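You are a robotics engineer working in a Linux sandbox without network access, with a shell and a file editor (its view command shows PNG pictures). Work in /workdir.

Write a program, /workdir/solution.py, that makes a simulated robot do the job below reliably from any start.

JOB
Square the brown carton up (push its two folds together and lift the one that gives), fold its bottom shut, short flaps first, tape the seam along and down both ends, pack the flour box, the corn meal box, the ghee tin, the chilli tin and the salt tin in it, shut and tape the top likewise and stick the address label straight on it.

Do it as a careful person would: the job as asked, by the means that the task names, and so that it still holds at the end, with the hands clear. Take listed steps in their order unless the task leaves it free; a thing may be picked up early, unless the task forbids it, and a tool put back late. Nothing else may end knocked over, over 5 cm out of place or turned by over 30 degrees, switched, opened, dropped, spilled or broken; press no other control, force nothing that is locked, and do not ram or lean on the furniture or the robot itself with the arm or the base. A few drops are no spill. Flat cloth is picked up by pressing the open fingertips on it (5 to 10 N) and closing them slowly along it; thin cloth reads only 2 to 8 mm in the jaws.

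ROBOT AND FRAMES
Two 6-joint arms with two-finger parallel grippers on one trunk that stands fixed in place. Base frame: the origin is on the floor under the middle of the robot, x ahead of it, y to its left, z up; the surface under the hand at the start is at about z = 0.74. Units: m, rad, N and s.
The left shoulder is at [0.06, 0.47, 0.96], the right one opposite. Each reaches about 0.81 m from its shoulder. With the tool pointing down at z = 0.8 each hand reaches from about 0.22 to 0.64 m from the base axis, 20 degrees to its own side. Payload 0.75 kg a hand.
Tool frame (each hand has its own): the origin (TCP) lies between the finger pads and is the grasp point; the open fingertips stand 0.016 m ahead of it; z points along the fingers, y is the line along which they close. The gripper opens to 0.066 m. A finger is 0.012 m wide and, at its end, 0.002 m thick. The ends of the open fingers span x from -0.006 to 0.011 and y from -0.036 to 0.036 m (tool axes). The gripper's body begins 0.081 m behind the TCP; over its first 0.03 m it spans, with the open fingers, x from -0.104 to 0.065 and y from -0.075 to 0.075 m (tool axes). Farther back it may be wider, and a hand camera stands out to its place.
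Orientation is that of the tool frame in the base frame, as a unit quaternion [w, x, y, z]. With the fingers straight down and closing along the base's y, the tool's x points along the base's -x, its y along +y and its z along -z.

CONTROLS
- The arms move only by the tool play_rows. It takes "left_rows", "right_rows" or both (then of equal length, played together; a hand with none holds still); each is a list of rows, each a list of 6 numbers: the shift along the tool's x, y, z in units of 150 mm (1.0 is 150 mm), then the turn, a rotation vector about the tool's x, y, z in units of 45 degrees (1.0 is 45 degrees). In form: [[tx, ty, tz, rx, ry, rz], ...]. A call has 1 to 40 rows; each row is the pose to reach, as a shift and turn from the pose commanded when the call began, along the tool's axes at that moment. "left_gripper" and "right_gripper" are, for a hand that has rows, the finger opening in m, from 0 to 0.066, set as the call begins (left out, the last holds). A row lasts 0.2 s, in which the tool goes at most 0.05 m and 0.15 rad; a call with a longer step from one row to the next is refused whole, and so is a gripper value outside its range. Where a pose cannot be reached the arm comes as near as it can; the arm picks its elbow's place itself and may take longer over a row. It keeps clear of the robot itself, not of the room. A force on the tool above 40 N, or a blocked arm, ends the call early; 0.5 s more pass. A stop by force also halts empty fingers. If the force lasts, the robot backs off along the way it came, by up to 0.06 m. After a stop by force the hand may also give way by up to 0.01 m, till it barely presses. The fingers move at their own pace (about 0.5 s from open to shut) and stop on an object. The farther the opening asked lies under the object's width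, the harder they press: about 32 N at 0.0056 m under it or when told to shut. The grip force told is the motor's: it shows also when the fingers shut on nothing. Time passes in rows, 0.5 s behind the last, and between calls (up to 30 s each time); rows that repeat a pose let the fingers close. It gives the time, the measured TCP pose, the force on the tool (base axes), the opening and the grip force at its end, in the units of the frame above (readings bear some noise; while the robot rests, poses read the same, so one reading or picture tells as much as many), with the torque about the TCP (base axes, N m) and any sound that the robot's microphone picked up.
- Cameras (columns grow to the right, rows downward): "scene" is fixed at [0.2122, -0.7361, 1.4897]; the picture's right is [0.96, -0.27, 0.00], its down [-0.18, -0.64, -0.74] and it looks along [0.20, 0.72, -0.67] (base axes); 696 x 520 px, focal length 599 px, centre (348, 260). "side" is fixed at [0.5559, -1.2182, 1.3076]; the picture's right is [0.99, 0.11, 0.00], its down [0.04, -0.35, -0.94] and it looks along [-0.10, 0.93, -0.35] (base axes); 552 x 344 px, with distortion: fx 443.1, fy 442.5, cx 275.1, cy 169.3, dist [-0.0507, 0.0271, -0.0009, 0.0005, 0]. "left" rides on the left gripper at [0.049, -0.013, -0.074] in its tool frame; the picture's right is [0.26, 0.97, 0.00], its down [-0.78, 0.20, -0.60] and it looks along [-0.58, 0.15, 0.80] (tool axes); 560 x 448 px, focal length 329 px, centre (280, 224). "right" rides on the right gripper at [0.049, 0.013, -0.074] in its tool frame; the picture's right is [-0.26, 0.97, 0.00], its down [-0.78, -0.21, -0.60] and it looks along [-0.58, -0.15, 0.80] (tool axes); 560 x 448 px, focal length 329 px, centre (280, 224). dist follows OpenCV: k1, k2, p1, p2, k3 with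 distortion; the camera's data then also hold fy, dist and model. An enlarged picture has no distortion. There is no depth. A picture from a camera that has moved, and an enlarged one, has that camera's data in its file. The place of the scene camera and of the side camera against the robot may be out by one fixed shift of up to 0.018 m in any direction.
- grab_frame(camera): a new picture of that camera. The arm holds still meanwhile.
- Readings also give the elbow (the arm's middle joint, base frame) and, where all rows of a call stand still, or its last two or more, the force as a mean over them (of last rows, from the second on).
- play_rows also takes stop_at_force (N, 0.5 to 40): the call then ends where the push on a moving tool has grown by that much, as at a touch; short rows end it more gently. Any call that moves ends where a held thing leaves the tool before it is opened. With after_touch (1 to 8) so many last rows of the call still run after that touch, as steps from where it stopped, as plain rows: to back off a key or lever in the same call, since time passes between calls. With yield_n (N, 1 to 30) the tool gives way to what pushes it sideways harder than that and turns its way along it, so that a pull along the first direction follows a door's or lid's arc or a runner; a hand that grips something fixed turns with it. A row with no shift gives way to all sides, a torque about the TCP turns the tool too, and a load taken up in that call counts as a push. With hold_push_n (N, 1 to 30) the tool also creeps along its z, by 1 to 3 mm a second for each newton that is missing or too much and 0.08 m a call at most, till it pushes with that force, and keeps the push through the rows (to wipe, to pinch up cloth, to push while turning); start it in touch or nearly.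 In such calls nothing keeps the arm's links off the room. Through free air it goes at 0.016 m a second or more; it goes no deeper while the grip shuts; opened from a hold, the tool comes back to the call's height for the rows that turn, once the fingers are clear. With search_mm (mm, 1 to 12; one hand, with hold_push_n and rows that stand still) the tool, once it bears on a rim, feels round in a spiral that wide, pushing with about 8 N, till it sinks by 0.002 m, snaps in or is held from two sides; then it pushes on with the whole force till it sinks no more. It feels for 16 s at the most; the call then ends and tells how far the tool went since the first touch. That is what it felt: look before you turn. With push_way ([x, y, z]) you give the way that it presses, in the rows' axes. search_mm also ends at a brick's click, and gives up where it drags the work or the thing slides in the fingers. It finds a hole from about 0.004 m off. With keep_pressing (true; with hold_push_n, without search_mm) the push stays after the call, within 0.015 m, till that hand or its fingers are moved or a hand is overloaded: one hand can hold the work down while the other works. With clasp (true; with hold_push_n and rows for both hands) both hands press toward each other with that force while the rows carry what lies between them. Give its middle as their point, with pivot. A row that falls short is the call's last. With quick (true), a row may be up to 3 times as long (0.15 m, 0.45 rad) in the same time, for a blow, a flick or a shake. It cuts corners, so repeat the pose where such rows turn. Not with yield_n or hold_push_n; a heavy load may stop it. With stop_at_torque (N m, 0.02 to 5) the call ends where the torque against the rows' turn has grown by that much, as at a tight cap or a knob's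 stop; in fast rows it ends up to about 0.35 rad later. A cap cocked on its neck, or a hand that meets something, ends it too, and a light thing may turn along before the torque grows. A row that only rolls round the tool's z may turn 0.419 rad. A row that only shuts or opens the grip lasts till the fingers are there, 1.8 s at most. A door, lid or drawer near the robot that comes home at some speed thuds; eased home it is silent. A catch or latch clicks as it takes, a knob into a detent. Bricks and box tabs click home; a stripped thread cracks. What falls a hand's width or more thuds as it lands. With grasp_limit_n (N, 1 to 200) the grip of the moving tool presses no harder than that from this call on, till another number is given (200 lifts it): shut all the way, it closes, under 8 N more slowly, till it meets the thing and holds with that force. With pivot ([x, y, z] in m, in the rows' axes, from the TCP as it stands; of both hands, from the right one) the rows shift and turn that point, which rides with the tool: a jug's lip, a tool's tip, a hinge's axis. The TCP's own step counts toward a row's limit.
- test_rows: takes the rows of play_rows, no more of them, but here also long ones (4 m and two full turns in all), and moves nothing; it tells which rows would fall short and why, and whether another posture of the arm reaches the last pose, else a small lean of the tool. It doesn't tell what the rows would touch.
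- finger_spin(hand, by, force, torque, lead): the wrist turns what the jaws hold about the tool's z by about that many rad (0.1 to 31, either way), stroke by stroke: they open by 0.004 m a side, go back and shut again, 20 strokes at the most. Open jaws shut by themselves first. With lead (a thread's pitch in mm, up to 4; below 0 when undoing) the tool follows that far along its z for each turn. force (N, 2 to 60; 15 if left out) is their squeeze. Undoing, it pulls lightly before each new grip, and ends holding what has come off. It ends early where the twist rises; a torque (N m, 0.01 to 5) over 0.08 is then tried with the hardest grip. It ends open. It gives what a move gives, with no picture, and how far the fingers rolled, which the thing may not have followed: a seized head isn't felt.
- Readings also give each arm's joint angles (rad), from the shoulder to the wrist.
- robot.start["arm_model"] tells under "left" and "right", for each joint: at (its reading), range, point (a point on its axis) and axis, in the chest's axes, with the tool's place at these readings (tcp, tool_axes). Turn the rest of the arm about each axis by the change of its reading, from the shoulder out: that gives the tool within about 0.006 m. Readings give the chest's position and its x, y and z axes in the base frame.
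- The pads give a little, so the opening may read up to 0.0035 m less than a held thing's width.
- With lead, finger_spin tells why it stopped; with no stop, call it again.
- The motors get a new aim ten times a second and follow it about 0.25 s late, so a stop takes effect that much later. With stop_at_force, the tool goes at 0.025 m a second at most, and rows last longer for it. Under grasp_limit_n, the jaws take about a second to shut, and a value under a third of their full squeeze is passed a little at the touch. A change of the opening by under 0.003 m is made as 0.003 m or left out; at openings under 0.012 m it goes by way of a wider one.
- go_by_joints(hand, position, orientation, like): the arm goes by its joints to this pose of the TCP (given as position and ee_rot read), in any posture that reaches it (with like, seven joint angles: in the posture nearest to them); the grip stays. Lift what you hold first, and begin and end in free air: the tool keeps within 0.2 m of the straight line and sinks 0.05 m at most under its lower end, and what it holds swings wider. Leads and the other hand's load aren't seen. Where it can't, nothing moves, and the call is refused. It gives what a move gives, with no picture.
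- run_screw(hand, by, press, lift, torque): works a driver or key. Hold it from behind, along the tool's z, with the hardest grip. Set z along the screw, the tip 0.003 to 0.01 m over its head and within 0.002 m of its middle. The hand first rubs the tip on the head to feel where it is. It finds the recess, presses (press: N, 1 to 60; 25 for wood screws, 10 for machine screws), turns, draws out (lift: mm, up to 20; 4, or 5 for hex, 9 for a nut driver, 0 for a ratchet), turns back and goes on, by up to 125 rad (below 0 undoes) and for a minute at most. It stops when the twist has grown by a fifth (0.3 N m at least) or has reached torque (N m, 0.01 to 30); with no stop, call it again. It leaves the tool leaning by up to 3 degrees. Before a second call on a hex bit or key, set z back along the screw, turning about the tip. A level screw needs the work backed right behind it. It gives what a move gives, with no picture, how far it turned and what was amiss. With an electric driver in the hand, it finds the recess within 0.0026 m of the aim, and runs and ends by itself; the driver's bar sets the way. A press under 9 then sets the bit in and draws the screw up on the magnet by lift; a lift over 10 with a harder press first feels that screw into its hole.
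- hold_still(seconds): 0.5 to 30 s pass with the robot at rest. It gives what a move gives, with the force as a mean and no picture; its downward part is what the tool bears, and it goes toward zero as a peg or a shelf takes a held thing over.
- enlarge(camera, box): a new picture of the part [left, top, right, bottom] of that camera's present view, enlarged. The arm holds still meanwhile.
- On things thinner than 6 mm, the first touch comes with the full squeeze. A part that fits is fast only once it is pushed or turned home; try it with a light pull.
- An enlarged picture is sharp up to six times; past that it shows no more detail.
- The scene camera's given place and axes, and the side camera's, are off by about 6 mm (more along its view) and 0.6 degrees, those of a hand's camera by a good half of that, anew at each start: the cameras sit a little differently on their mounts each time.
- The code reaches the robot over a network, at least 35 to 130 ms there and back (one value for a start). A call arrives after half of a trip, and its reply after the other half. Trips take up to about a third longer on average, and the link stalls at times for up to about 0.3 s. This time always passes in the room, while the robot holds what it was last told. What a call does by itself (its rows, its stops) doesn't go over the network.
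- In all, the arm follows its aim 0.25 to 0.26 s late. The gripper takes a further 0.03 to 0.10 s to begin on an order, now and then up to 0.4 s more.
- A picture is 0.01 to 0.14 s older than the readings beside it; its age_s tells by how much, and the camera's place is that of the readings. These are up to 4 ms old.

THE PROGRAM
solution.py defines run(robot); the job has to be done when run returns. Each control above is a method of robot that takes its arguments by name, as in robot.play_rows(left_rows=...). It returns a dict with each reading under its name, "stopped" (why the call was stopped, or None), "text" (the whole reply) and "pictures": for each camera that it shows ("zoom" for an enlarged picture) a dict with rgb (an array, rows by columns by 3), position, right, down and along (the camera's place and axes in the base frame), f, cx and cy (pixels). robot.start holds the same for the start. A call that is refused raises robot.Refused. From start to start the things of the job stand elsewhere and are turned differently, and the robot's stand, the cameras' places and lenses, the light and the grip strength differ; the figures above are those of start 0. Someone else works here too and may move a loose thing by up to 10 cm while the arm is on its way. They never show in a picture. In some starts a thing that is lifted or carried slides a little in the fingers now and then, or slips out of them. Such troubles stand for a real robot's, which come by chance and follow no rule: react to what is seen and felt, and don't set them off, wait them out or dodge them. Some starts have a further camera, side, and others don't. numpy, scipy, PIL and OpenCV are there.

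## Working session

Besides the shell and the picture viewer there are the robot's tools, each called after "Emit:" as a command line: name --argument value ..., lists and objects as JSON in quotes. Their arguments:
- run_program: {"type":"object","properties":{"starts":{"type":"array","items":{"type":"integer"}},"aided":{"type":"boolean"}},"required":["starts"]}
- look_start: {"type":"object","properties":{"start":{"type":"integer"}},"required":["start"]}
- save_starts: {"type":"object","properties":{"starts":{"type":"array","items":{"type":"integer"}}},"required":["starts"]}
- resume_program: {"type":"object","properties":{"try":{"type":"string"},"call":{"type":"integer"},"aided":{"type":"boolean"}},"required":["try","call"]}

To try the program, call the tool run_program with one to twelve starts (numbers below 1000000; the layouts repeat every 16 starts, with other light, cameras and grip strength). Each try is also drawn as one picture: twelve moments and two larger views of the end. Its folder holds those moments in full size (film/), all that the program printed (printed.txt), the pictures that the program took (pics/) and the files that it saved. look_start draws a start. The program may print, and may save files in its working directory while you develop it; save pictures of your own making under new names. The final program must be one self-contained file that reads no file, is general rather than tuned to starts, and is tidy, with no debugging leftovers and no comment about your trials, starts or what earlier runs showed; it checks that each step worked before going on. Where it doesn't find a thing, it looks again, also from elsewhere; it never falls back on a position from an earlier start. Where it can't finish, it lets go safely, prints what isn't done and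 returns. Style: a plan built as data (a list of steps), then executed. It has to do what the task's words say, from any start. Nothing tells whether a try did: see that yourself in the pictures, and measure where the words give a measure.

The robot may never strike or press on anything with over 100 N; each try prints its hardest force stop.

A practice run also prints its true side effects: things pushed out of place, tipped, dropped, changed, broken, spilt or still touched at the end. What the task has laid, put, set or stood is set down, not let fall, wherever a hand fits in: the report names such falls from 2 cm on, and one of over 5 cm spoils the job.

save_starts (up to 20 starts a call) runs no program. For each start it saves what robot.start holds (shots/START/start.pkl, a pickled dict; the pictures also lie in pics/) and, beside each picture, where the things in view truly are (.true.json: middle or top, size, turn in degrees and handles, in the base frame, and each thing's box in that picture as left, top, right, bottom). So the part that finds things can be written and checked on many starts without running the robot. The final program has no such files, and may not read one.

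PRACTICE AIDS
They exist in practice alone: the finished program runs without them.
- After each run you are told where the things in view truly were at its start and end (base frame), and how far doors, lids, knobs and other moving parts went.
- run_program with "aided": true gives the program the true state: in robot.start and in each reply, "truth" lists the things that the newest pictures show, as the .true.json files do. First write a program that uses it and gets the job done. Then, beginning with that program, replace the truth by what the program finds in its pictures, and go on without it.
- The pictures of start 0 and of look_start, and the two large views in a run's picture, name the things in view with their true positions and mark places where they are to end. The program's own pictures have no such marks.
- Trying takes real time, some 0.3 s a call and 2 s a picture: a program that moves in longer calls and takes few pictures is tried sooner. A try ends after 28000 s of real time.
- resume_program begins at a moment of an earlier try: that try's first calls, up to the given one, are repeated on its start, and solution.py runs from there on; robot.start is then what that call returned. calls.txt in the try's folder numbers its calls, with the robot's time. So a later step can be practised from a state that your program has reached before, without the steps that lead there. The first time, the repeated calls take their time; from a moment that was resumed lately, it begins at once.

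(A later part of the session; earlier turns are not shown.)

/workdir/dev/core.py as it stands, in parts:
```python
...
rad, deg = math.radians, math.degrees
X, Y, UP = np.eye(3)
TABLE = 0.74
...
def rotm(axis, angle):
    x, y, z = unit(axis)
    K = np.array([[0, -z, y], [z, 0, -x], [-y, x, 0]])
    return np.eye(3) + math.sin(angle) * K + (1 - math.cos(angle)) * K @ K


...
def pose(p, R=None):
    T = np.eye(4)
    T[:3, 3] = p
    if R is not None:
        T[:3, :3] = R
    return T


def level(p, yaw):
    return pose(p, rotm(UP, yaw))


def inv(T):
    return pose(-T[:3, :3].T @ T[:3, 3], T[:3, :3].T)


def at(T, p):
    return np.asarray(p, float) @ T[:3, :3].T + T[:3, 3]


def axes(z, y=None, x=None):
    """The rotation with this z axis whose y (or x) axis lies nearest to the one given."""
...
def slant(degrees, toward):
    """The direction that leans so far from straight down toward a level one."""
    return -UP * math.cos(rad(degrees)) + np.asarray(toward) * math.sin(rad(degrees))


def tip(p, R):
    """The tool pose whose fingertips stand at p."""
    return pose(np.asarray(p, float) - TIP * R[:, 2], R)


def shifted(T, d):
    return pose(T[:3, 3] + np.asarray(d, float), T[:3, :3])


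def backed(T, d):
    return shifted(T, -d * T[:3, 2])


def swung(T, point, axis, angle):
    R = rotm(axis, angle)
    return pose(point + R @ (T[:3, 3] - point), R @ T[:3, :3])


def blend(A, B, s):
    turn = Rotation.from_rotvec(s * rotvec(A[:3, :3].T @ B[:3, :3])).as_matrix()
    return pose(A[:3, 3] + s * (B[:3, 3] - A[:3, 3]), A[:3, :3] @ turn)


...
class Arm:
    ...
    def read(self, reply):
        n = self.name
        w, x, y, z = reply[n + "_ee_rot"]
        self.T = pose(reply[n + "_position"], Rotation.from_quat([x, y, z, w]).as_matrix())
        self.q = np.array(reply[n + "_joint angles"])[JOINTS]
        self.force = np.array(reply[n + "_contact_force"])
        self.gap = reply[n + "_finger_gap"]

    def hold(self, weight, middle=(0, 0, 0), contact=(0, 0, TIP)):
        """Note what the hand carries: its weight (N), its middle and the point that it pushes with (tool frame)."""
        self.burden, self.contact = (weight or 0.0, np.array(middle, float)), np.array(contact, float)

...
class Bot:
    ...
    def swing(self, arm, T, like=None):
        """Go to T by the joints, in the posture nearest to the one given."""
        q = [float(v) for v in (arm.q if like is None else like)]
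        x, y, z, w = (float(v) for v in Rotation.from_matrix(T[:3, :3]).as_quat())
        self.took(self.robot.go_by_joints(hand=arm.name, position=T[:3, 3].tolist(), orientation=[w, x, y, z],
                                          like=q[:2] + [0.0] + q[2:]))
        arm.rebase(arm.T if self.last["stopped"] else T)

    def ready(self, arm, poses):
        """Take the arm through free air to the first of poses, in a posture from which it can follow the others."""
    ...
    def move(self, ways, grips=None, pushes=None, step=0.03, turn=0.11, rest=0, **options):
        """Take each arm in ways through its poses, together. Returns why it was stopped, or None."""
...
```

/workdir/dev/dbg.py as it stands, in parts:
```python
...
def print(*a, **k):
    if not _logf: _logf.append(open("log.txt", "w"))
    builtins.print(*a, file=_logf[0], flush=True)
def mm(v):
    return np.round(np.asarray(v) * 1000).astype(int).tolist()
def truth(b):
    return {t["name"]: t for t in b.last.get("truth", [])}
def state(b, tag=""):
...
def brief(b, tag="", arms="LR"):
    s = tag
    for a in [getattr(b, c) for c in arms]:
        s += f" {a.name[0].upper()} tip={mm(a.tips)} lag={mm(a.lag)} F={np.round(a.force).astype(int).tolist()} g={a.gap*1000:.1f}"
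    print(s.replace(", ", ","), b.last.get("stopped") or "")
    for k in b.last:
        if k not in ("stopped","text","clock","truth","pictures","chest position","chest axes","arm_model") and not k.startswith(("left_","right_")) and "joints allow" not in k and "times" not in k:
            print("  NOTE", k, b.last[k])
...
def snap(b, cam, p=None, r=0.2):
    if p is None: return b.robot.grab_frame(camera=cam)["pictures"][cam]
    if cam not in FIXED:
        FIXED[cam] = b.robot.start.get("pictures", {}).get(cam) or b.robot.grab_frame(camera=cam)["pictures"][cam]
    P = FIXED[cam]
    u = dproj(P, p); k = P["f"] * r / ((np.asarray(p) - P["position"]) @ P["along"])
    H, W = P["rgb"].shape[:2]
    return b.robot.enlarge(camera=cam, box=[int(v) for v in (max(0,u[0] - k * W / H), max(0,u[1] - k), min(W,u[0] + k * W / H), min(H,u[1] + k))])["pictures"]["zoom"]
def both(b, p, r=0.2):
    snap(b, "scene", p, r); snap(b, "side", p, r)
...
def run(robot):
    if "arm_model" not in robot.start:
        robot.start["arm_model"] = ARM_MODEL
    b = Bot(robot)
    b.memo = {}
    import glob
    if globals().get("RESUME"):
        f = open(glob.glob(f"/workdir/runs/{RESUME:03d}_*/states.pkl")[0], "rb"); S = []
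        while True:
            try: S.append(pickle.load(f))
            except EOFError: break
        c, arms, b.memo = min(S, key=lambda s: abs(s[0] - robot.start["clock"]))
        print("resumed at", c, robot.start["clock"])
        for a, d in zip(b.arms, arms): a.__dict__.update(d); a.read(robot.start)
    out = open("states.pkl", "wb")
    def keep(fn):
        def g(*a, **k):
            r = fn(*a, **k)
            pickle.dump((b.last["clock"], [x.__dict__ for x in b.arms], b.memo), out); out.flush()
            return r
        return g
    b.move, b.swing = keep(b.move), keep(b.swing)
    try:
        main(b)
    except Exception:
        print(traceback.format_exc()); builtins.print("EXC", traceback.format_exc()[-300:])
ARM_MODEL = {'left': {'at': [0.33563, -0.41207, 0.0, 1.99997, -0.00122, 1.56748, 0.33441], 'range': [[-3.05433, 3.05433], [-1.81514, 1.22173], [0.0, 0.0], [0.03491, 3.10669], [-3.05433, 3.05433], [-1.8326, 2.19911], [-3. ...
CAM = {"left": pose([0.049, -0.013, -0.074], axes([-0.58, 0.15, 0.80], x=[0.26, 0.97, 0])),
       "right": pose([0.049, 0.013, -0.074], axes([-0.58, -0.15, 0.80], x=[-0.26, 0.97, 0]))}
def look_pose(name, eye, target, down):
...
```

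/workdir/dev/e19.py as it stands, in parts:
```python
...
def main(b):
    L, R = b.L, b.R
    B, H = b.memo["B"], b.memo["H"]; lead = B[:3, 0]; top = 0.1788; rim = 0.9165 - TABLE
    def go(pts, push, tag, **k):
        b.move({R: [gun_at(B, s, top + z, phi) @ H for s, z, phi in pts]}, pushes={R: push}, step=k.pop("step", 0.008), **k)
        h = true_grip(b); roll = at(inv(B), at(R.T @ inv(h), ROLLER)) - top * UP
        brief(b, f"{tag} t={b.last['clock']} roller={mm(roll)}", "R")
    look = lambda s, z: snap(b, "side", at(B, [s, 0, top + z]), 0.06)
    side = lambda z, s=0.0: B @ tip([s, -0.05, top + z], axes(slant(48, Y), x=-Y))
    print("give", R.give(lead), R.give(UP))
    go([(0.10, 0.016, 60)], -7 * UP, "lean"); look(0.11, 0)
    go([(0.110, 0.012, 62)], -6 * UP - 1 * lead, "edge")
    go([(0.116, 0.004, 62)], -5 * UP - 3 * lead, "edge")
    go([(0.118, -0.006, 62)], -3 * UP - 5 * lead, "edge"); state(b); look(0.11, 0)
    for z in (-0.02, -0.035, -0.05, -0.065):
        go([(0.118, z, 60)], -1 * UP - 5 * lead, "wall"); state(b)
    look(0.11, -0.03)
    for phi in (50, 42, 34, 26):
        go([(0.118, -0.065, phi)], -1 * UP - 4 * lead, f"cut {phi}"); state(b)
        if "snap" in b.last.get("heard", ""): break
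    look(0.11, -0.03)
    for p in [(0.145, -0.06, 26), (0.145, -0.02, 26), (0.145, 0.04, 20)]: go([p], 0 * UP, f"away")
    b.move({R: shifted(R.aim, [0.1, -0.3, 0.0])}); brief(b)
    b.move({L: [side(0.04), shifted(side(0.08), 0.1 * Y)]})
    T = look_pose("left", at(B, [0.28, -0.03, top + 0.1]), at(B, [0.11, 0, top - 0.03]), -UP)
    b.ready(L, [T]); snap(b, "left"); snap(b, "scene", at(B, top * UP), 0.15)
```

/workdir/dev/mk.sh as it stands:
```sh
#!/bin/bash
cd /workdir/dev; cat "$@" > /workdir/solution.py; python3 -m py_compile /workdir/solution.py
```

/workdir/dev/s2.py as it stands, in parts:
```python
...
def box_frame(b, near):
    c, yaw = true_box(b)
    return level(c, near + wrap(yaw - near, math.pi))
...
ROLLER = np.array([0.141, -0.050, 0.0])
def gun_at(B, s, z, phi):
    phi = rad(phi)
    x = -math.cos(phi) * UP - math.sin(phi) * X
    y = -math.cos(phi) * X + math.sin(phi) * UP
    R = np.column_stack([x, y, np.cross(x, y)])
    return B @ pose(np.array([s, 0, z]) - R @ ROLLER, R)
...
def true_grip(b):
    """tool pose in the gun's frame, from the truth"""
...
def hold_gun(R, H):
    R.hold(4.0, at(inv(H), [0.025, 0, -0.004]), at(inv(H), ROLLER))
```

View /tmp/m.png

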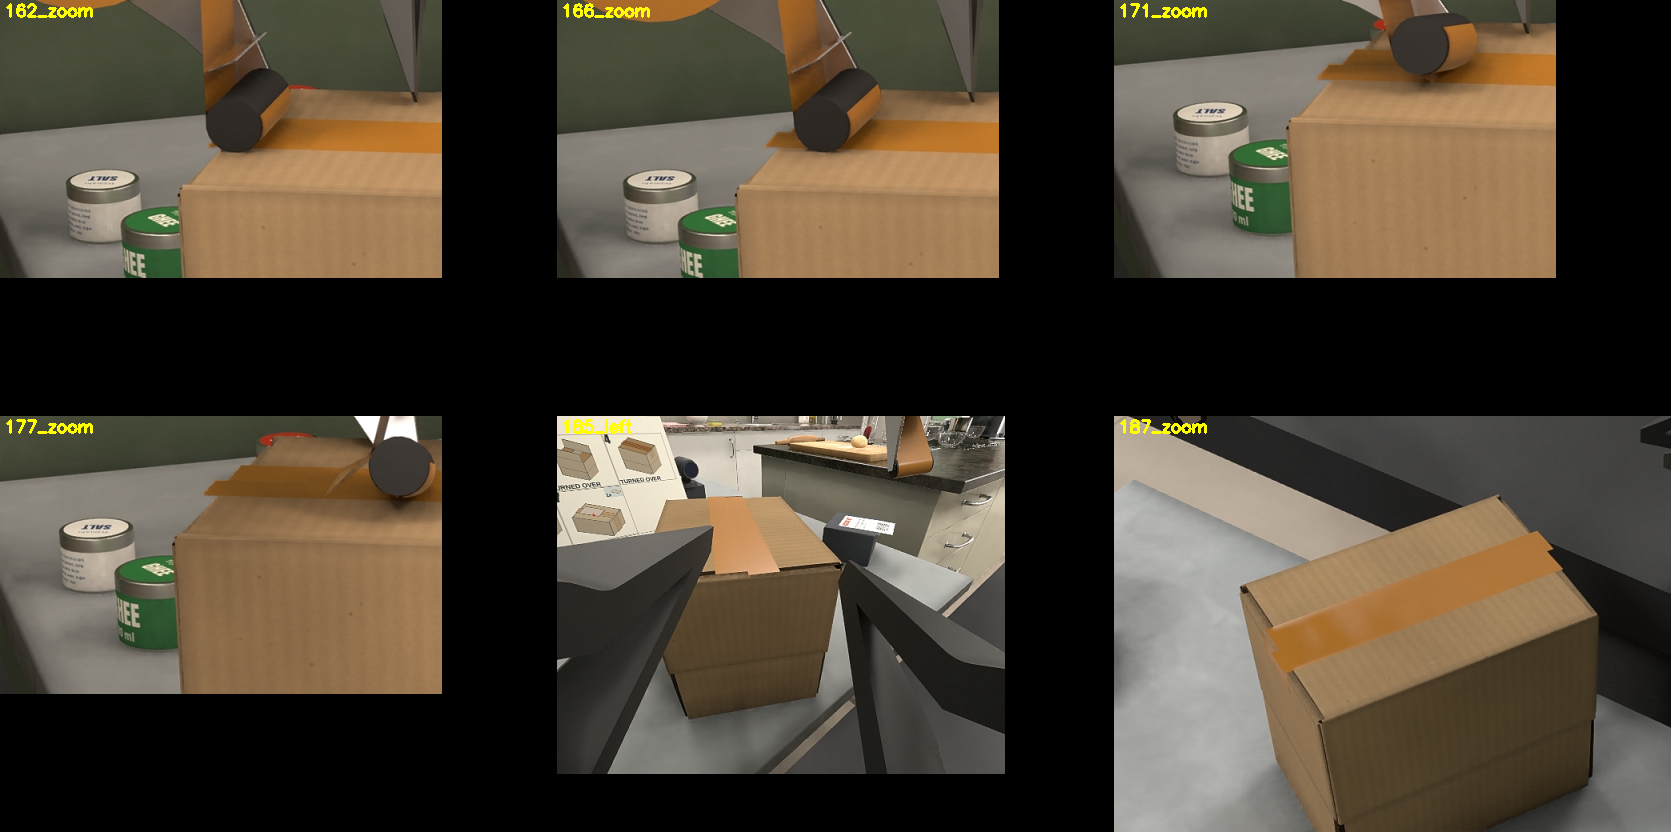

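```bash
cd /workdir/dev; python3 - <<'EOF'
s = open('dbg.py').read()
s = s.replace('''    b.move, b.swing = keep(b.move), keep(b.swing)
''', '''    b.move, b.swing = keep(b.move), keep(b.swing)
    took = b.took
    def took2(r):
        if r.get("heard"): print("      heard", r["heard"], r["clock"])
        if r.get("stopped"): print("      STOPPED", r["stopped"][:90], r["clock"])
        return took(r)
    b.took = took2
''')
s = s.replace('''"arm_model") and not k.startswith(("left_","right_"))''', '''"arm_model","heard") and not k.startswith(("left_","right_","stop"))''')
open('dbg.py', 'w').write(s)
s = open('e19.py').read()
a, c = s.index('    go([(0.10, 0.016, 60)]'), s.index('    look(0.11, -0.03)')
s = s[:a] + '''    go([(0.10, 0.016, 32)], -7 * UP, "lean")
    go([(0.115, 0.014, 40), (0.128, 0.010, 48)], -3.5 * UP, "edge")
    go([(0.126, -0.004, 58)], -1 * UP - 2 * lead, "edge")
    go([(0.120, -0.006, 58)], -1 * UP - 6 * lead, "edge"); state(b); look(0.11, 0)
    for z in (-0.02, -0.035, -0.05, -0.065):
        go([(0.120, z, 58)], -1 * UP - 6 * lead, "wall"); state(b)
''' + s[c:]
s = s.replace('go([(0.118, -0.065, phi)], -1 * UP - 4 * lead', 'go([(0.120, -0.065, phi)], -1 * UP - 6 * lead').replace("(50, 42, 34, 26)", "(50, 42, 36, 30, 24)")
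open('e19.py', 'w').write(s)
EOF
./mk.sh core.py dbg.py s1.py s2.py e19.py
```

```text
(no output)
```

Emit:
resume_program --try "048_start8" --call 124 --aided true

```text
start 8: the program ran to its end; ended at 317 s after 26 calls; force stops 0; side effects: kit gun is still touched; picture: runs/050_start8/film.png
truly, at the start (base frame, m): brown carton middle [0.438, 0.176, 0.742], turned -90.0 degrees; flour box middle [0.456, 0.448, 0.761], turned -35.0 degrees; brown carton inside top [0.394, 0.176, 0.818], turned -90.0 degrees; corn meal box middle [0.575, 0.519, 0.761], turned 24.0 degrees; ghee tin middle [0.298, 0.356, 0.761], turned -72.0 degrees; chilli tin middle [0.446, 0.635, 0.758], turned -171.0 degrees; salt tin middle [0.28, 0.47, 0.758], turned 159.0 degrees; address label middle [0.438, -0.37, 0.815], turned -64.0 degrees; brown carton back bottom flap middle [0.35, 0.026, 0.751], turned to 0.0 degrees (shut 90.0, open 0.0); brown carton right bottom flap middle [0.354, -0.004, 0.744], turned to -0.0 degrees (shut 90.0, open 0.0); brown carton front bottom flap middle [0.349, 0.176, 0.742], turned to 0.0 degrees (shut 90.0, open 0.0); brown carton back wall middle [0.439, 0.026, 0.751], turned to 178.0 degrees (shut 90.0, open 0.0); brown carton left bottom flap middle [0.353, 0.206, 0.748], turned to 0.0 degrees (shut 90.0, open 0.0); brown carton right wall middle [0.439, -0.004, 0.744], turned to 2.0 degrees (shut 90.0, open 0.0); brown carton left wall middle [0.438, 0.206, 0.748], turned to 2.0 degrees (shut 90.0, open 0.0); brown carton back top flap middle [0.527, 0.026, 0.751], turned to 0.0 degrees (shut 90.0, open 0.0)
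truly, at the end (base frame, m): brown carton middle [0.335, -0.055, 0.866], turned -26.0 degrees; flour box middle [0.456, 0.448, 0.761], turned -35.0 degrees; brown carton inside top [0.369, 0.014, 0.911], turned -26.0 degrees; corn meal box middle [0.575, 0.519, 0.761], turned 24.0 degrees; ghee tin middle [0.298, 0.356, 0.761], turned -72.0 degrees; chilli tin middle [0.446, 0.635, 0.758], turned -171.0 degrees; salt tin middle [0.28, 0.47, 0.758], turned 159.0 degrees; address label middle [0.438, -0.37, 0.815], turned -64.0 degrees; red tape gun middle [0.337, -0.228, 1.103], turned -29.0 degrees; brown carton left wall middle [0.276, 0.06, 0.866], turned to 87.8 degrees (shut 90.0, open 0.0); brown carton left bottom flap middle [0.31, 0.042, 0.911], turned to 92.8 degrees (shut 90.0, open 0.0); brown carton left top flap middle [0.276, 0.06, 0.782], turned to 0.0 degrees (shut 90.0, open 0.0); brown carton front bottom flap middle [0.352, -0.021, 0.917], turned to 90.3 degrees (shut 90.0, open 0.0); brown carton back bottom flap middle [0.391, 0.046, 0.917], turned to 90.4 degrees (shut 90.0, open 0.0); brown carton back wall middle [0.408, 0.08, 0.866], turned to 92.2 degrees (shut 90.0, open 0.0); brown carton right bottom flap middle [0.434, -0.017, 0.913], turned to 91.1 degrees (shut 90.0, open 0.0)
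truly, parts that move: brown carton back bottom flap turns from 90 (shut) to 0 (open) degrees: 0 at the start, 0 to 90.4 on the way, 90.4 at the end; brown carton right bottom flap turns from 90 (shut) to 0 (open) degrees: -0 at the start, -0 to 91.1 on the way, 91.1 at the end; brown carton front bottom flap turns from 90 (shut) to 0 (open) degrees: 0 at the start, 0 to 90.4 on the way, 90.3 at the end; brown carton back wall turns from 90 (shut) to 0 (open) degrees: 178 at the start, 92.2 to 178 on the way, 92.2 at the end; brown carton left bottom flap turns from 90 (shut) to 0 (open) degrees: 0 at the start, 0 to 92.9 on the way, 92.8 at the end; brown carton right wall turns from 90 (shut) to 0 (open) degrees: 2 at the start, 2 to 87.8 on the way, 87.8 at the end; brown carton left wall turns from 90 (shut) to 0 (open) degrees: 2 at the start, 2 to 87.8 on the way, 87.8 at the end; brown carton back top flap turns from 90 (shut) to 0 (open) degrees: 0 at the start, -1.2 to 2 on the way, 2 at the end
```

```bash
cd /workdir; dev/lg 200 | grep -v "grip: tips\|Bb=90 C.33[1-3], -6[01]"; python3 dev/mont.py l -c 3 -s 0.8 $(cd runs/$(ls runs | tail -1); ls pics/*zoom.png pics/*left.png| tail -5)
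```

```text
resumed at 281.8 281.8
give 0.009626349007895253 0.002544585168751949
lean t=283.0 roller=[100,6,12] R tip=[229,105,1101] lag=[1,0,4] F=[1,-16,-4] g=22.0 
edge t=286.1 roller=[137,8,-4] R tip=[161,138,1065] lag=[5,-1,9] F=[4,-26,-10] g=21.7 
edge t=287.9 roller=[118,3,-6] R tip=[155,145,1038] lag=[-8,2,1] F=[6,-26,-7] g=22.0 
      heard rip 289.1
edge t=289.1 roller=[119,3,-22] R tip=[166,142,1036] lag=[-14,2,0] F=[-9,35,-3] g=23.6 
     Bb=90 Bt=-1 C[332, -60, 866] y-27 t90 Fb=90 L=88 R=88 Rb=91
wall t=290.3 roller=[117,6,-37] R tip=[166,141,1021] lag=[-14,3,2] F=[-8,32,-4] g=23.2 
wall t=291.3 roller=[119,4,-49] R tip=[168,141,1011] lag=[-16,3,-3] F=[-5,4,0] g=23.2 
      heard rip 292.2
wall t=292.2 roller=[119,5,-64] R tip=[168,142,995] lag=[-16,3,-3] F=[-5,4,2] g=23.6 
wall t=293.4 roller=[118,7,-79] R tip=[168,142,981] lag=[-16,3,-3] F=[-4,0,0] g=23.6 
cut 50 t=295.1 roller=[117,6,-75] R tip=[184,133,999] lag=[-16,3,-3] F=[-7,26,-3] g=23.6 
cut 42 t=296.6 roller=[126,5,-69] R tip=[196,126,1016] lag=[-9,0,-6] F=[-7,26,-2] g=23.6 
cut 36 t=297.8 roller=[132,4,-66] R tip=[207,119,1028] lag=[-5,-1,-9] F=[-7,25,0] g=23.6 
cut 30 t=299.0 roller=[134,4,-61] R tip=[219,113,1038] lag=[-2,-2,-12] F=[-7,22,2] g=23.6 
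cut 24 t=300.1 roller=[142,3,-56] R tip=[233,105,1047] lag=[1,-2,-16] F=[-7,23,5] g=23.6 
away t=302.4 roller=[168,7,-67] R tip=[205,116,1034] lag=[1,1,0] F=[0,-20,-8] g=23.2 
away t=304.2 roller=[165,7,-28] R tip=[206,116,1074] lag=[0,1,0] F=[1,-20,-11] g=23.2 
      heard snap 306.8
away t=306.8 roller=[166,3,34] R tip=[224,109,1138] lag=[-2,0,1] F=[-2,-24,-17] g=23.2 
 L tip=[390,55,934] lag=[0,0,-11] F=[-1,2,32] g=49.3 R tip=[325,-194,1138] lag=[-2,2,0] F=[4,6,0] g=22.0 
/workdir/runs/050_start8 5 (832, 1671, 3)
```

View /tmp/m.png

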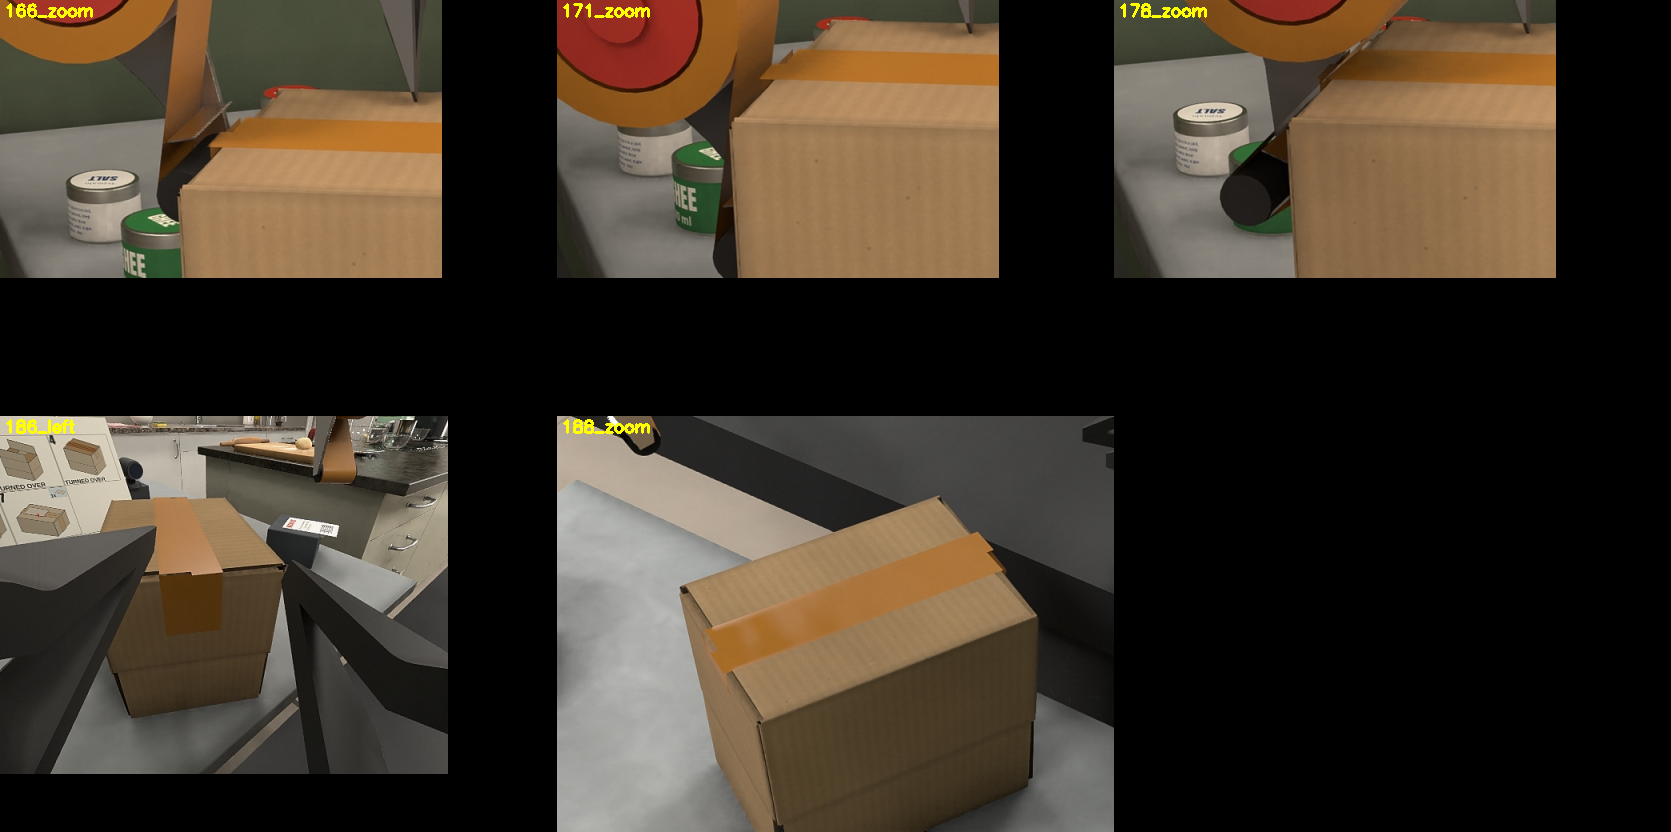

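```bash
cd /workdir/dev; grep -n "292.2\|293.4" ../runs/050_start8/calls.txt; cat > e20.py <<'EOF'
RESUME = 50
def main(b):
    L, R = b.L, b.R
    B, H = b.memo["B"], b.memo["H"]; lead = B[:3, 0]; top = 0.1788; rim = 0.9165 - TABLE
    def go(pts, push, tag, **k):
        b.move({R: [gun_at(B, s, top + z, phi) @ H for s, z, phi in pts]}, pushes={R: push}, step=k.pop("step", 0.008), **k)
        h = true_grip(b); roll = at(inv(B), at(R.T @ inv(h), ROLLER)) - top * UP
        brief(b, f"{tag} {pts[-1]} t={b.last['clock']} roller={mm(roll)}", "R")
    look = lambda s, z: snap(b, "side", at(B, [s, 0, top + z]), 0.06)
    for p in [(0.125, -0.06, 58), (0.125, -0.07, 50), (0.125, -0.08, 42), (0.128, -0.085, 34), (0.132, -0.09, 26), (0.134, -0.095, 18), (0.138, -0.10, 10), (0.14, -0.11, 10), (0.14, -0.12, 10)]:
        go([p], 0 * UP, "cut"); look(0.12, -0.07)
        if "snap" in b.last.get("heard", ""): break
EOF
./mk.sh core.py dbg.py s1.py s2.py e20.py
```

```text
133:133 292.2 s play_rows
134:134 293.4 s play_rows
```

Emit:
resume_program --try "050_start8" --call 133 --aided true

```text
start 8: the program ran to its end; ended at 304 s after 19 calls; force stops 0; side effects: kit carton back bottom is still touched; kit gun is still touched; kit gun does not stay where it was left; picture: runs/051_start8/film.png
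truly, at the start (base frame, m): brown carton middle [0.438, 0.176, 0.742], turned -90.0 degrees; flour box middle [0.456, 0.448, 0.761], turned -35.0 degrees; brown carton inside top [0.394, 0.176, 0.818], turned -90.0 degrees; corn meal box middle [0.575, 0.519, 0.761], turned 24.0 degrees; ghee tin middle [0.298, 0.356, 0.761], turned -72.0 degrees; chilli tin middle [0.446, 0.635, 0.758], turned -171.0 degrees; salt tin middle [0.28, 0.47, 0.758], turned 159.0 degrees; address label middle [0.438, -0.37, 0.815], turned -64.0 degrees; brown carton back bottom flap middle [0.35, 0.026, 0.751], turned to 0.0 degrees (shut 90.0, open 0.0); brown carton right bottom flap middle [0.354, -0.004, 0.744], turned to -0.0 degrees (shut 90.0, open 0.0); brown carton front bottom flap middle [0.349, 0.176, 0.742], turned to 0.0 degrees (shut 90.0, open 0.0); brown carton back wall middle [0.439, 0.026, 0.751], turned to 178.0 degrees (shut 90.0, open 0.0); brown carton left bottom flap middle [0.353, 0.206, 0.748], turned to 0.0 degrees (shut 90.0, open 0.0); brown carton right wall middle [0.439, -0.004, 0.744], turned to 2.0 degrees (shut 90.0, open 0.0); brown carton left wall middle [0.438, 0.206, 0.748], turned to 2.0 degrees (shut 90.0, open 0.0); brown carton back top flap middle [0.527, 0.026, 0.751], turned to 0.0 degrees (shut 90.0, open 0.0)
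truly, at the end (base frame, m): brown carton middle [0.333, -0.06, 0.866], turned -27.0 degrees; flour box middle [0.456, 0.448, 0.761], turned -35.0 degrees; brown carton inside top [0.367, 0.009, 0.911], turned -27.0 degrees; corn meal box middle [0.575, 0.519, 0.761], turned 24.0 degrees; ghee tin middle [0.298, 0.356, 0.761], turned -72.0 degrees; chilli tin middle [0.446, 0.635, 0.758], turned -171.0 degrees; salt tin middle [0.28, 0.47, 0.758], turned 159.0 degrees; address label middle [0.438, -0.37, 0.815], turned -64.0 degrees; brown carton back bottom flap middle [0.389, 0.041, 0.917], turned to 90.4 degrees (shut 90.0, open 0.0); brown carton back wall middle [0.406, 0.075, 0.866], turned to 92.2 degrees (shut 90.0, open 0.0); red tape gun middle [0.22, 0.082, 0.98], turned -54.0 degrees; brown carton left bottom flap middle [0.307, 0.037, 0.911], turned to 92.8 degrees (shut 90.0, open 0.0); brown carton right bottom flap middle [0.431, -0.022, 0.912], turned to 91.1 degrees (shut 90.0, open 0.0); brown carton front bottom flap middle [0.35, -0.026, 0.917], turned to 90.4 degrees (shut 90.0, open 0.0); brown carton left wall middle [0.274, 0.056, 0.866], turned to 87.8 degrees (shut 90.0, open 0.0); brown carton right wall middle [0.465, -0.04, 0.866], turned to 87.8 degrees (shut 90.0, open 0.0)
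truly, parts that move: brown carton back bottom flap turns from 90 (shut) to 0 (open) degrees: 0 at the start, 0 to 90.4 on the way, 90.4 at the end; brown carton right bottom flap turns from 90 (shut) to 0 (open) degrees: -0 at the start, -0 to 91.1 on the way, 91.1 at the end; brown carton front bottom flap turns from 90 (shut) to 0 (open) degrees: 0 at the start, 0 to 90.4 on the way, 90.4 at the end; brown carton back wall turns from 90 (shut) to 0 (open) degrees: 178 at the start, 92.2 to 178 on the way, 92.2 at the end; brown carton left bottom flap turns from 90 (shut) to 0 (open) degrees: 0 at the start, 0 to 92.8 on the way, 92.8 at the end; brown carton right wall turns from 90 (shut) to 0 (open) degrees: 2 at the start, 2 to 87.8 on the way, 87.8 at the end; brown carton left wall turns from 90 (shut) to 0 (open) degrees: 2 at the start, 2 to 87.8 on the way, 87.8 at the end; brown carton back top flap turns from 90 (shut) to 0 (open) degrees: 0 at the start, -1.2 to 0 on the way, -1.2 at the end
```

```bash
cd /workdir; dev/lg 200 | grep -v "grip: tips\|Bb=90 C.33[1-3], -6[01]"; python3 dev/mont.py l -c 3 -s 0.8 $(cd runs/$(ls runs | tail -1); ls pics/*zoom.png | tail -6)
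```

```text
resumed at 292.2 292.2
cut (0.125,-0.06,58) t=293.6 roller=[143,8,-80] R tip=[144,148,985] lag=[3,-2,-2] F=[5,-24,-5] g=23.6 
cut (0.125,-0.07,50) t=295.4 roller=[142,9,-91] R tip=[166,140,989] lag=[-2,-1,2] F=[-5,28,-6] g=23.6 
cut (0.125,-0.08,42) t=296.6 roller=[145,9,-97] R tip=[184,130,994] lag=[-2,-1,1] F=[-2,25,-4] g=23.6 
cut (0.128,-0.085,34) t=297.9 roller=[158,9,-97] R tip=[192,124,1003] lag=[8,-4,-1] F=[-3,24,-3] g=23.6 
cut (0.132,-0.09,26) t=299.2 roller=[169,8,-92] R tip=[201,117,1012] lag=[17,-6,-8] F=[-4,22,1] g=23.2 
cut (0.134,-0.095,18) t=300.6 roller=[180,7,-86] R tip=[210,111,1020] lag=[28,-11,-16] F=[-5,17,6] g=22.9 
cut (0.138,-0.1,10) t=301.9 roller=[189,11,-78] R tip=[220,106,1028] lag=[37,-16,-27] F=[-5,17,9] g=22.3 
cut (0.14,-0.11,10) t=303.0 roller=[184,19,-82] R tip=[214,111,1021] lag=[41,-19,-31] F=[-6,12,18] g=22.0 
cut (0.14,-0.12,10) t=304.1 roller=[185,21,-86] R tip=[210,115,1016] lag=[45,-23,-35] F=[-8,11,21] g=22.0 
/workdir/runs/051_start8 6 (556, 1326, 3)
```

View /tmp/m.png

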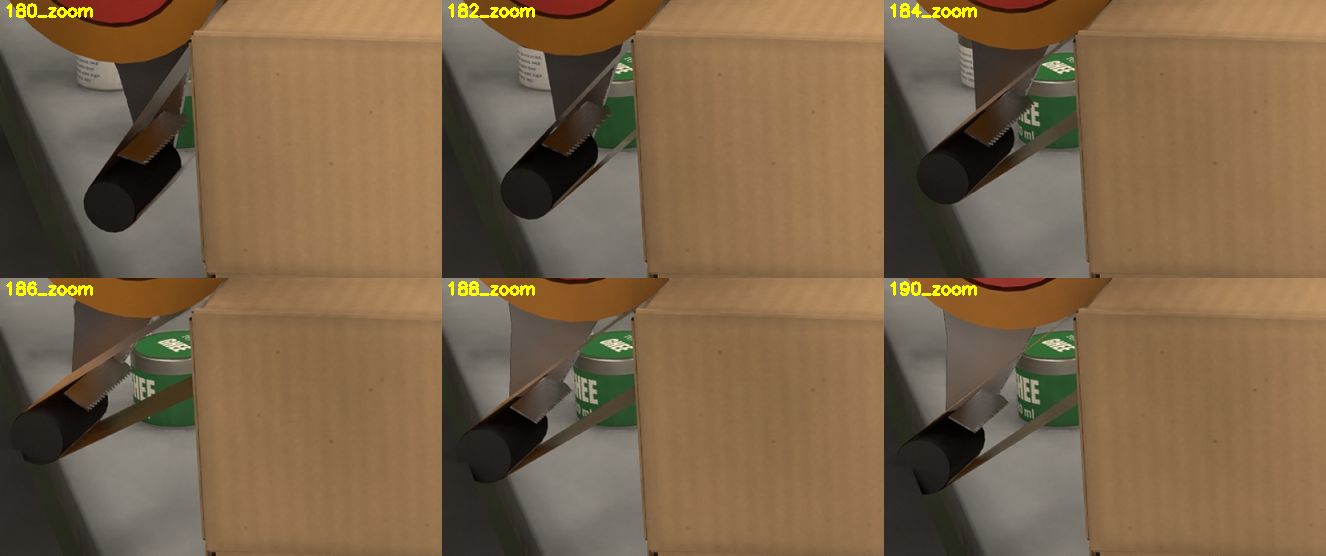

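```bash
cd /workdir/dev; tail -12 ../runs/050_start8/calls.txt | head -6; cat > e21.py <<'EOF'
RESUME = 50
def frames(b, tag):
    T = truth(b); c = T.get("brown carton"); i = T.get("brown carton inside")
    print(tag, c and (mm(c["centre"]), c["yaw"], c["tilt"]), i and (mm(i["top"]), i["yaw"]), "L", mm(b.L.lag), "R", mm(b.R.lag), "gap", b.L.gap, b.R.gap)
def main(b):
    L, R = b.L, b.R
    B, H = b.memo["B"], b.memo["H"]; lead = B[:3, 0]; top = 0.1788
    side = lambda z, s=0.0: B @ tip([s, -0.05, top + z], axes(slant(48, Y), x=-Y))
    b.move({L: side(0.01)}); b.move({L: [side(0.05), shifted(side(0.08), 0.1 * Y)]})
    H = true_grip(b); hold_gun(R, H)
    G = level([0.506, -0.183, 0.769], rad(-1))
    b.move({R: [shifted(G @ H, 0.25 * UP - 0.03 * Y), shifted(G @ H, 0.04 * UP)]}); brief(b, "over", "R")
    b.move({R: shifted(G @ H, 0.002 * UP)}, step=0.008); brief(b, "down", "R"); print(truth(b).get("red tape gun"))
    R.hold(None); b.move({R: G @ H}, rest=1); print(truth(b).get("red tape gun"))
    b.move({}, grips={R: 0.045}, rest=2); print(truth(b).get("red tape gun"))
    b.move({R: [backed(R.aim, 0.06), shifted(backed(R.aim, 0.08), 0.15 * UP)]}); print(truth(b).get("red tape gun"))
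    B = box_frame(b, rad(150))
    spot = np.array([0.035, 0, 0.145])
    def hands(C, d):
        return {arm: C @ shifted(swung(tip([0, -arm.side * (0.0786 + d), 0], axes(slant(87, arm.side * Y), x=-UP)), np.zeros(3), Y, rad(45)), spot) for arm in b.arms}
    mid = np.array([0, 0, 0.1])
    def C(a, h): return B @ swung(pose(-mid + h * UP), h * UP, Y, -rad(a))
    path = [C(0, 0.1), C(0, 0.125), C(20, 0.15), C(45, 0.16), C(70, 0.15), C(90, 0.125), C(90, 0.1086)]
    far = hands(B, 0.035)
    for arm in b.arms: b.ready(arm, [shifted(far[arm], 0.10 * UP), far[arm]] + [hands(c, 0)[arm] for c in path])
    b.move(far, grips={L: 0.042, R: 0.042}); frames(b, "beside")
    P = {arm: arm.side * 6 * B[:3, 1] for arm in b.arms}
    b.move(hands(B, 0), pushes=P, step=0.01); frames(b, "clasp")
    b.move({arm: [hands(c, 0)[arm] for c in path[:4]] for arm in b.arms}, pushes=P, step=0.015, turn=0.08); frames(b, "half")
    both(b, at(B, 0.12 * UP), 0.25)
    b.move({arm: [hands(c, 0)[arm] for c in path[4:]] for arm in b.arms}, pushes=P, step=0.012, turn=0.08); frames(b, "down")
    b.move(hands(path[-1], 0.015), step=0.006); frames(b, "loose")
    far = hands(path[-1], 0.04)
    b.move({arm: [far[arm], shifted(far[arm], 0.17 * UP)] for arm in b.arms}); frames(b, "off")
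    b.swing(R, R.park, R.q_park)
    both(b, at(B, 0.12 * UP), 0.25)
    E = path[-1]; print("expected inside", mm(at(E, [0, 0, 0.171])))
    # pinch the upper short flap: in the bottom-up frame it hangs at x=+0.105, z 0..0.077
    Hh = tip([0.105, 0, 0.03], axes(UP * math.cos(rad(20)) + Y * math.sin(rad(20)), y=X))
    if (E @ Hh)[1, 0] > 0: Hh = Hh @ level([0, 0, 0], math.pi)
    goal = level([0.385, 0.0, TABLE], rad(150)) @ pose([0, 0, 0.1788], rotm(Y, math.pi))
    def between(s):
        M = blend(E @ pose(mid), goal @ pose(mid), s) @ pose(-mid)
        low = min(at(M, [x, 0, z])[2] for x in (-0.109, 0.109) for z in (0, 0.179))
        return shifted(M, (TABLE + 0.015 - low) * UP)
    path = [between(s) @ Hh for s in np.linspace(0, 1, 7)] + [goal @ Hh]
    b.ready(L, [backed(E @ Hh, 0.06), E @ Hh] + path)
    b.move({L: E @ Hh}, grips={L: 0.05}, step=0.015)
    b.move({}, grips={L: 0}, rest=3); frames(b, "pinch")
    b.move({L: path[:4]}, step=0.015, turn=0.08); frames(b, "half"); both(b, at(B, 0.12 * UP), 0.25)
    b.move({L: path[4:]}, step=0.012, turn=0.08); frames(b, "down")
    b.move({}, grips={L: 0.03}, rest=2)
    b.move({L: backed(L.aim, 0.07)}); frames(b, "set"); state(b); both(b, at(B, 0.12 * UP), 0.25)
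EOF
./mk.sh core.py dbg.py s1.py s2.py e21.py
```

```text
139 299.0 s play_rows
140 300.1 s play_rows
141 300.2 s enlarge
142 302.4 s play_rows
143 304.2 s play_rows
144 306.8 s play_rows
```

Emit:
resume_program --try "050_start8" --call 145 --aided true

```text
start 8: the program ran to its end; ended at 349 s after 22 calls; force stops 0; side effects: none; picture: runs/052_start8/film.png
truly, at the start (base frame, m): brown carton middle [0.438, 0.176, 0.742], turned -90.0 degrees; flour box middle [0.456, 0.448, 0.761], turned -35.0 degrees; brown carton inside top [0.394, 0.176, 0.818], turned -90.0 degrees; corn meal box middle [0.575, 0.519, 0.761], turned 24.0 degrees; ghee tin middle [0.298, 0.356, 0.761], turned -72.0 degrees; chilli tin middle [0.446, 0.635, 0.758], turned -171.0 degrees; salt tin middle [0.28, 0.47, 0.758], turned 159.0 degrees; address label middle [0.438, -0.37, 0.815], turned -64.0 degrees; brown carton back bottom flap middle [0.35, 0.026, 0.751], turned to 0.0 degrees (shut 90.0, open 0.0); brown carton right bottom flap middle [0.354, -0.004, 0.744], turned to -0.0 degrees (shut 90.0, open 0.0); brown carton front bottom flap middle [0.349, 0.176, 0.742], turned to 0.0 degrees (shut 90.0, open 0.0); brown carton back wall middle [0.439, 0.026, 0.751], turned to 178.0 degrees (shut 90.0, open 0.0); brown carton left bottom flap middle [0.353, 0.206, 0.748], turned to 0.0 degrees (shut 90.0, open 0.0); brown carton right wall middle [0.439, -0.004, 0.744], turned to 2.0 degrees (shut 90.0, open 0.0); brown carton left wall middle [0.438, 0.206, 0.748], turned to 2.0 degrees (shut 90.0, open 0.0); brown carton back top flap middle [0.527, 0.026, 0.751], turned to 0.0 degrees (shut 90.0, open 0.0)
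truly, at the end (base frame, m): brown carton middle [0.363, -0.08, 0.848], turned 60.0 degrees; flour box middle [0.456, 0.448, 0.761], turned -35.0 degrees; brown carton inside top [0.44, -0.036, 0.851], turned 60.0 degrees; corn meal box middle [0.575, 0.519, 0.761], turned 24.0 degrees; ghee tin middle [0.298, 0.356, 0.761], turned -72.0 degrees; chilli tin middle [0.446, 0.635, 0.758], turned -171.0 degrees; salt tin middle [0.28, 0.47, 0.758], turned 159.0 degrees; address label middle [0.438, -0.37, 0.815], turned -64.0 degrees; brown carton left wall middle [0.4, -0.017, 0.955], turned to 87.8 degrees (shut 90.0, open 0.0); brown carton left top flap middle [0.326, 0.025, 0.955], turned to 0.0 degrees (shut 90.0, open 0.0); brown carton left bottom flap middle [0.44, -0.04, 0.917], turned to 91.3 degrees (shut 90.0, open 0.0); brown carton back wall middle [0.44, 0.053, 0.849], turned to 92.2 degrees (shut 90.0, open 0.0); brown carton back top flap middle [0.363, 0.096, 0.849], turned to 1.3 degrees (shut 90.0, open 0.0); brown carton back bottom flap middle [0.465, -0.006, 0.847], turned to 90.3 degrees (shut 90.0, open 0.0); brown carton front bottom flap middle [0.426, -0.073, 0.85], turned to 90.3 degrees (shut 90.0, open 0.0); label feeder middle [0.461, -0.359, 0.777], turned -64.0 degrees
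truly, parts that move: brown carton back bottom flap turns from 90 (shut) to 0 (open) degrees: 0 at the start, 0 to 90.4 on the way, 90.3 at the end; brown carton right bottom flap turns from 90 (shut) to 0 (open) degrees: -0 at the start, -0 to 91.1 on the way, 90.3 at the end; brown carton front bottom flap turns from 90 (shut) to 0 (open) degrees: 0 at the start, 0 to 90.4 on the way, 90.3 at the end; brown carton back wall turns from 90 (shut) to 0 (open) degrees: 178 at the start, 92.2 to 178 on the way, 92.2 at the end; brown carton left bottom flap turns from 90 (shut) to 0 (open) degrees: 0 at the start, 0 to 92.3 on the way, 91.3 at the end; brown carton right wall turns from 90 (shut) to 0 (open) degrees: 2 at the start, 2 to 87.8 on the way, 87.8 at the end; brown carton left wall turns from 90 (shut) to 0 (open) degrees: 2 at the start, 2 to 87.8 on the way, 87.8 at the end; brown carton back top flap turns from 90 (shut) to 0 (open) degrees: 0 at the start, -1.2 to 1.3 on the way, 1.3 at the end
EXC "solution.py", line 603, in main
    b.ready(L, [backed(E @ Hh, 0.06), E @ Hh] + path)
    ~~~~~~~^^^^^^^^^^^^^^^^^^^^^^^^^^^^^^^^^^^^^^^^^^
  File "solution.py", line 260, in ready
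    raise Trouble(f"the {arm.name} arm cannot reach its work")
<run_path>.Trouble: the left arm cannot reach its work
```

```bash
cd /workdir; dev/lg 200; python3 dev/mont.py l -c 4 -s 0.6 $(cd runs/$(ls runs | tail -1); ls pics/*zoom.png | tail -8)
```

```text
resumed at 309.7 309.1
   grip: tips [-43, -14, -23] beta 47.1 lean -8.9 gap 0.0232
over R tip=[463,-194,787] lag=[0,-2,-1] F=[-6,-7,3] g=23.2 
down R tip=[464,-194,750] lag=[-1,-3,-2] F=[-6,-6,5] g=22.3 
{'name': 'red tape gun', 'centre': [0.506, -0.174, 0.771], 'size': [0.307, 0.125, 0.058], 'yaw': 3.0, 'tilt': 1, 'foot_top_z': [0.74, 0.803], 'handles': [[0.414, -0.197, 0.772]]}
{'name': 'red tape gun', 'centre': [0.506, -0.174, 0.77], 'size': [0.307, 0.125, 0.058], 'yaw': 4.0, 'tilt': 1, 'foot_top_z': [0.739, 0.8], 'handles': [[0.414, -0.198, 0.769]]}
{'name': 'red tape gun', 'centre': [0.506, -0.174, 0.769], 'size': [0.307, 0.125, 0.058], 'yaw': 4.0, 'tilt': 0, 'foot_top_z': [0.74, 0.798], 'handles': [[0.414, -0.197, 0.769]]}
{'name': 'red tape gun', 'centre': [0.506, -0.174, 0.769], 'size': [0.307, 0.125, 0.058], 'yaw': 4.0, 'tilt': 0, 'foot_top_z': [0.74, 0.798], 'handles': [[0.414, -0.197, 0.769]]}
beside ([333, -60, 866], -27.0, 90) ([367, 9, 911], -27.0) L [0, 1, 0] R [-1, -1, -1] gap 0.0422 0.0422
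clasp ([334, -61, 866], -28.0, 90) ([370, 7, 911], -28.0) L [-6, -6, 3] R [2, -1, -2] gap 0.0422 0.0422
half ([357, -75, 913], -31.0, 92) ([422, -22, 941], -31.0) L [-4, -6, 3] R [-7, 5, 4] gap 0.0428 0.0425
down ([372, -79, 850], 61.0, 88) None L [-9, -5, -7] R [-9, 7, -1] gap 0.0431 0.0422
loose ([363, -80, 848], 60.0, 88) None L [-2, 0, 1] R [-1, 0, 3] gap 0.0422 0.0422
off ([363, -80, 848], 60.0, 88) None L [-2, -2, 2] R [0, 1, 2] gap 0.0422 0.0422
expected inside [430, -23, 849]
Traceback (most recent call last):
  File "solution.py", line 393, in run
    main(b)
    ~~~~^^^
  File "solution.py", line 603, in main
    b.ready(L, [backed(E @ Hh, 0.06), E @ Hh] + path)
    ~~~~~~~^^^^^^^^^^^^^^^^^^^^^^^^^^^^^^^^^^^^^^^^^^
  File "solution.py", line 260, in ready
    raise Trouble(f"the {arm.name} arm cannot reach its work")
<run_path>.Trouble: the left arm cannot reach its work

/workdir/runs/052_start8 4 (312, 1672, 3)
```

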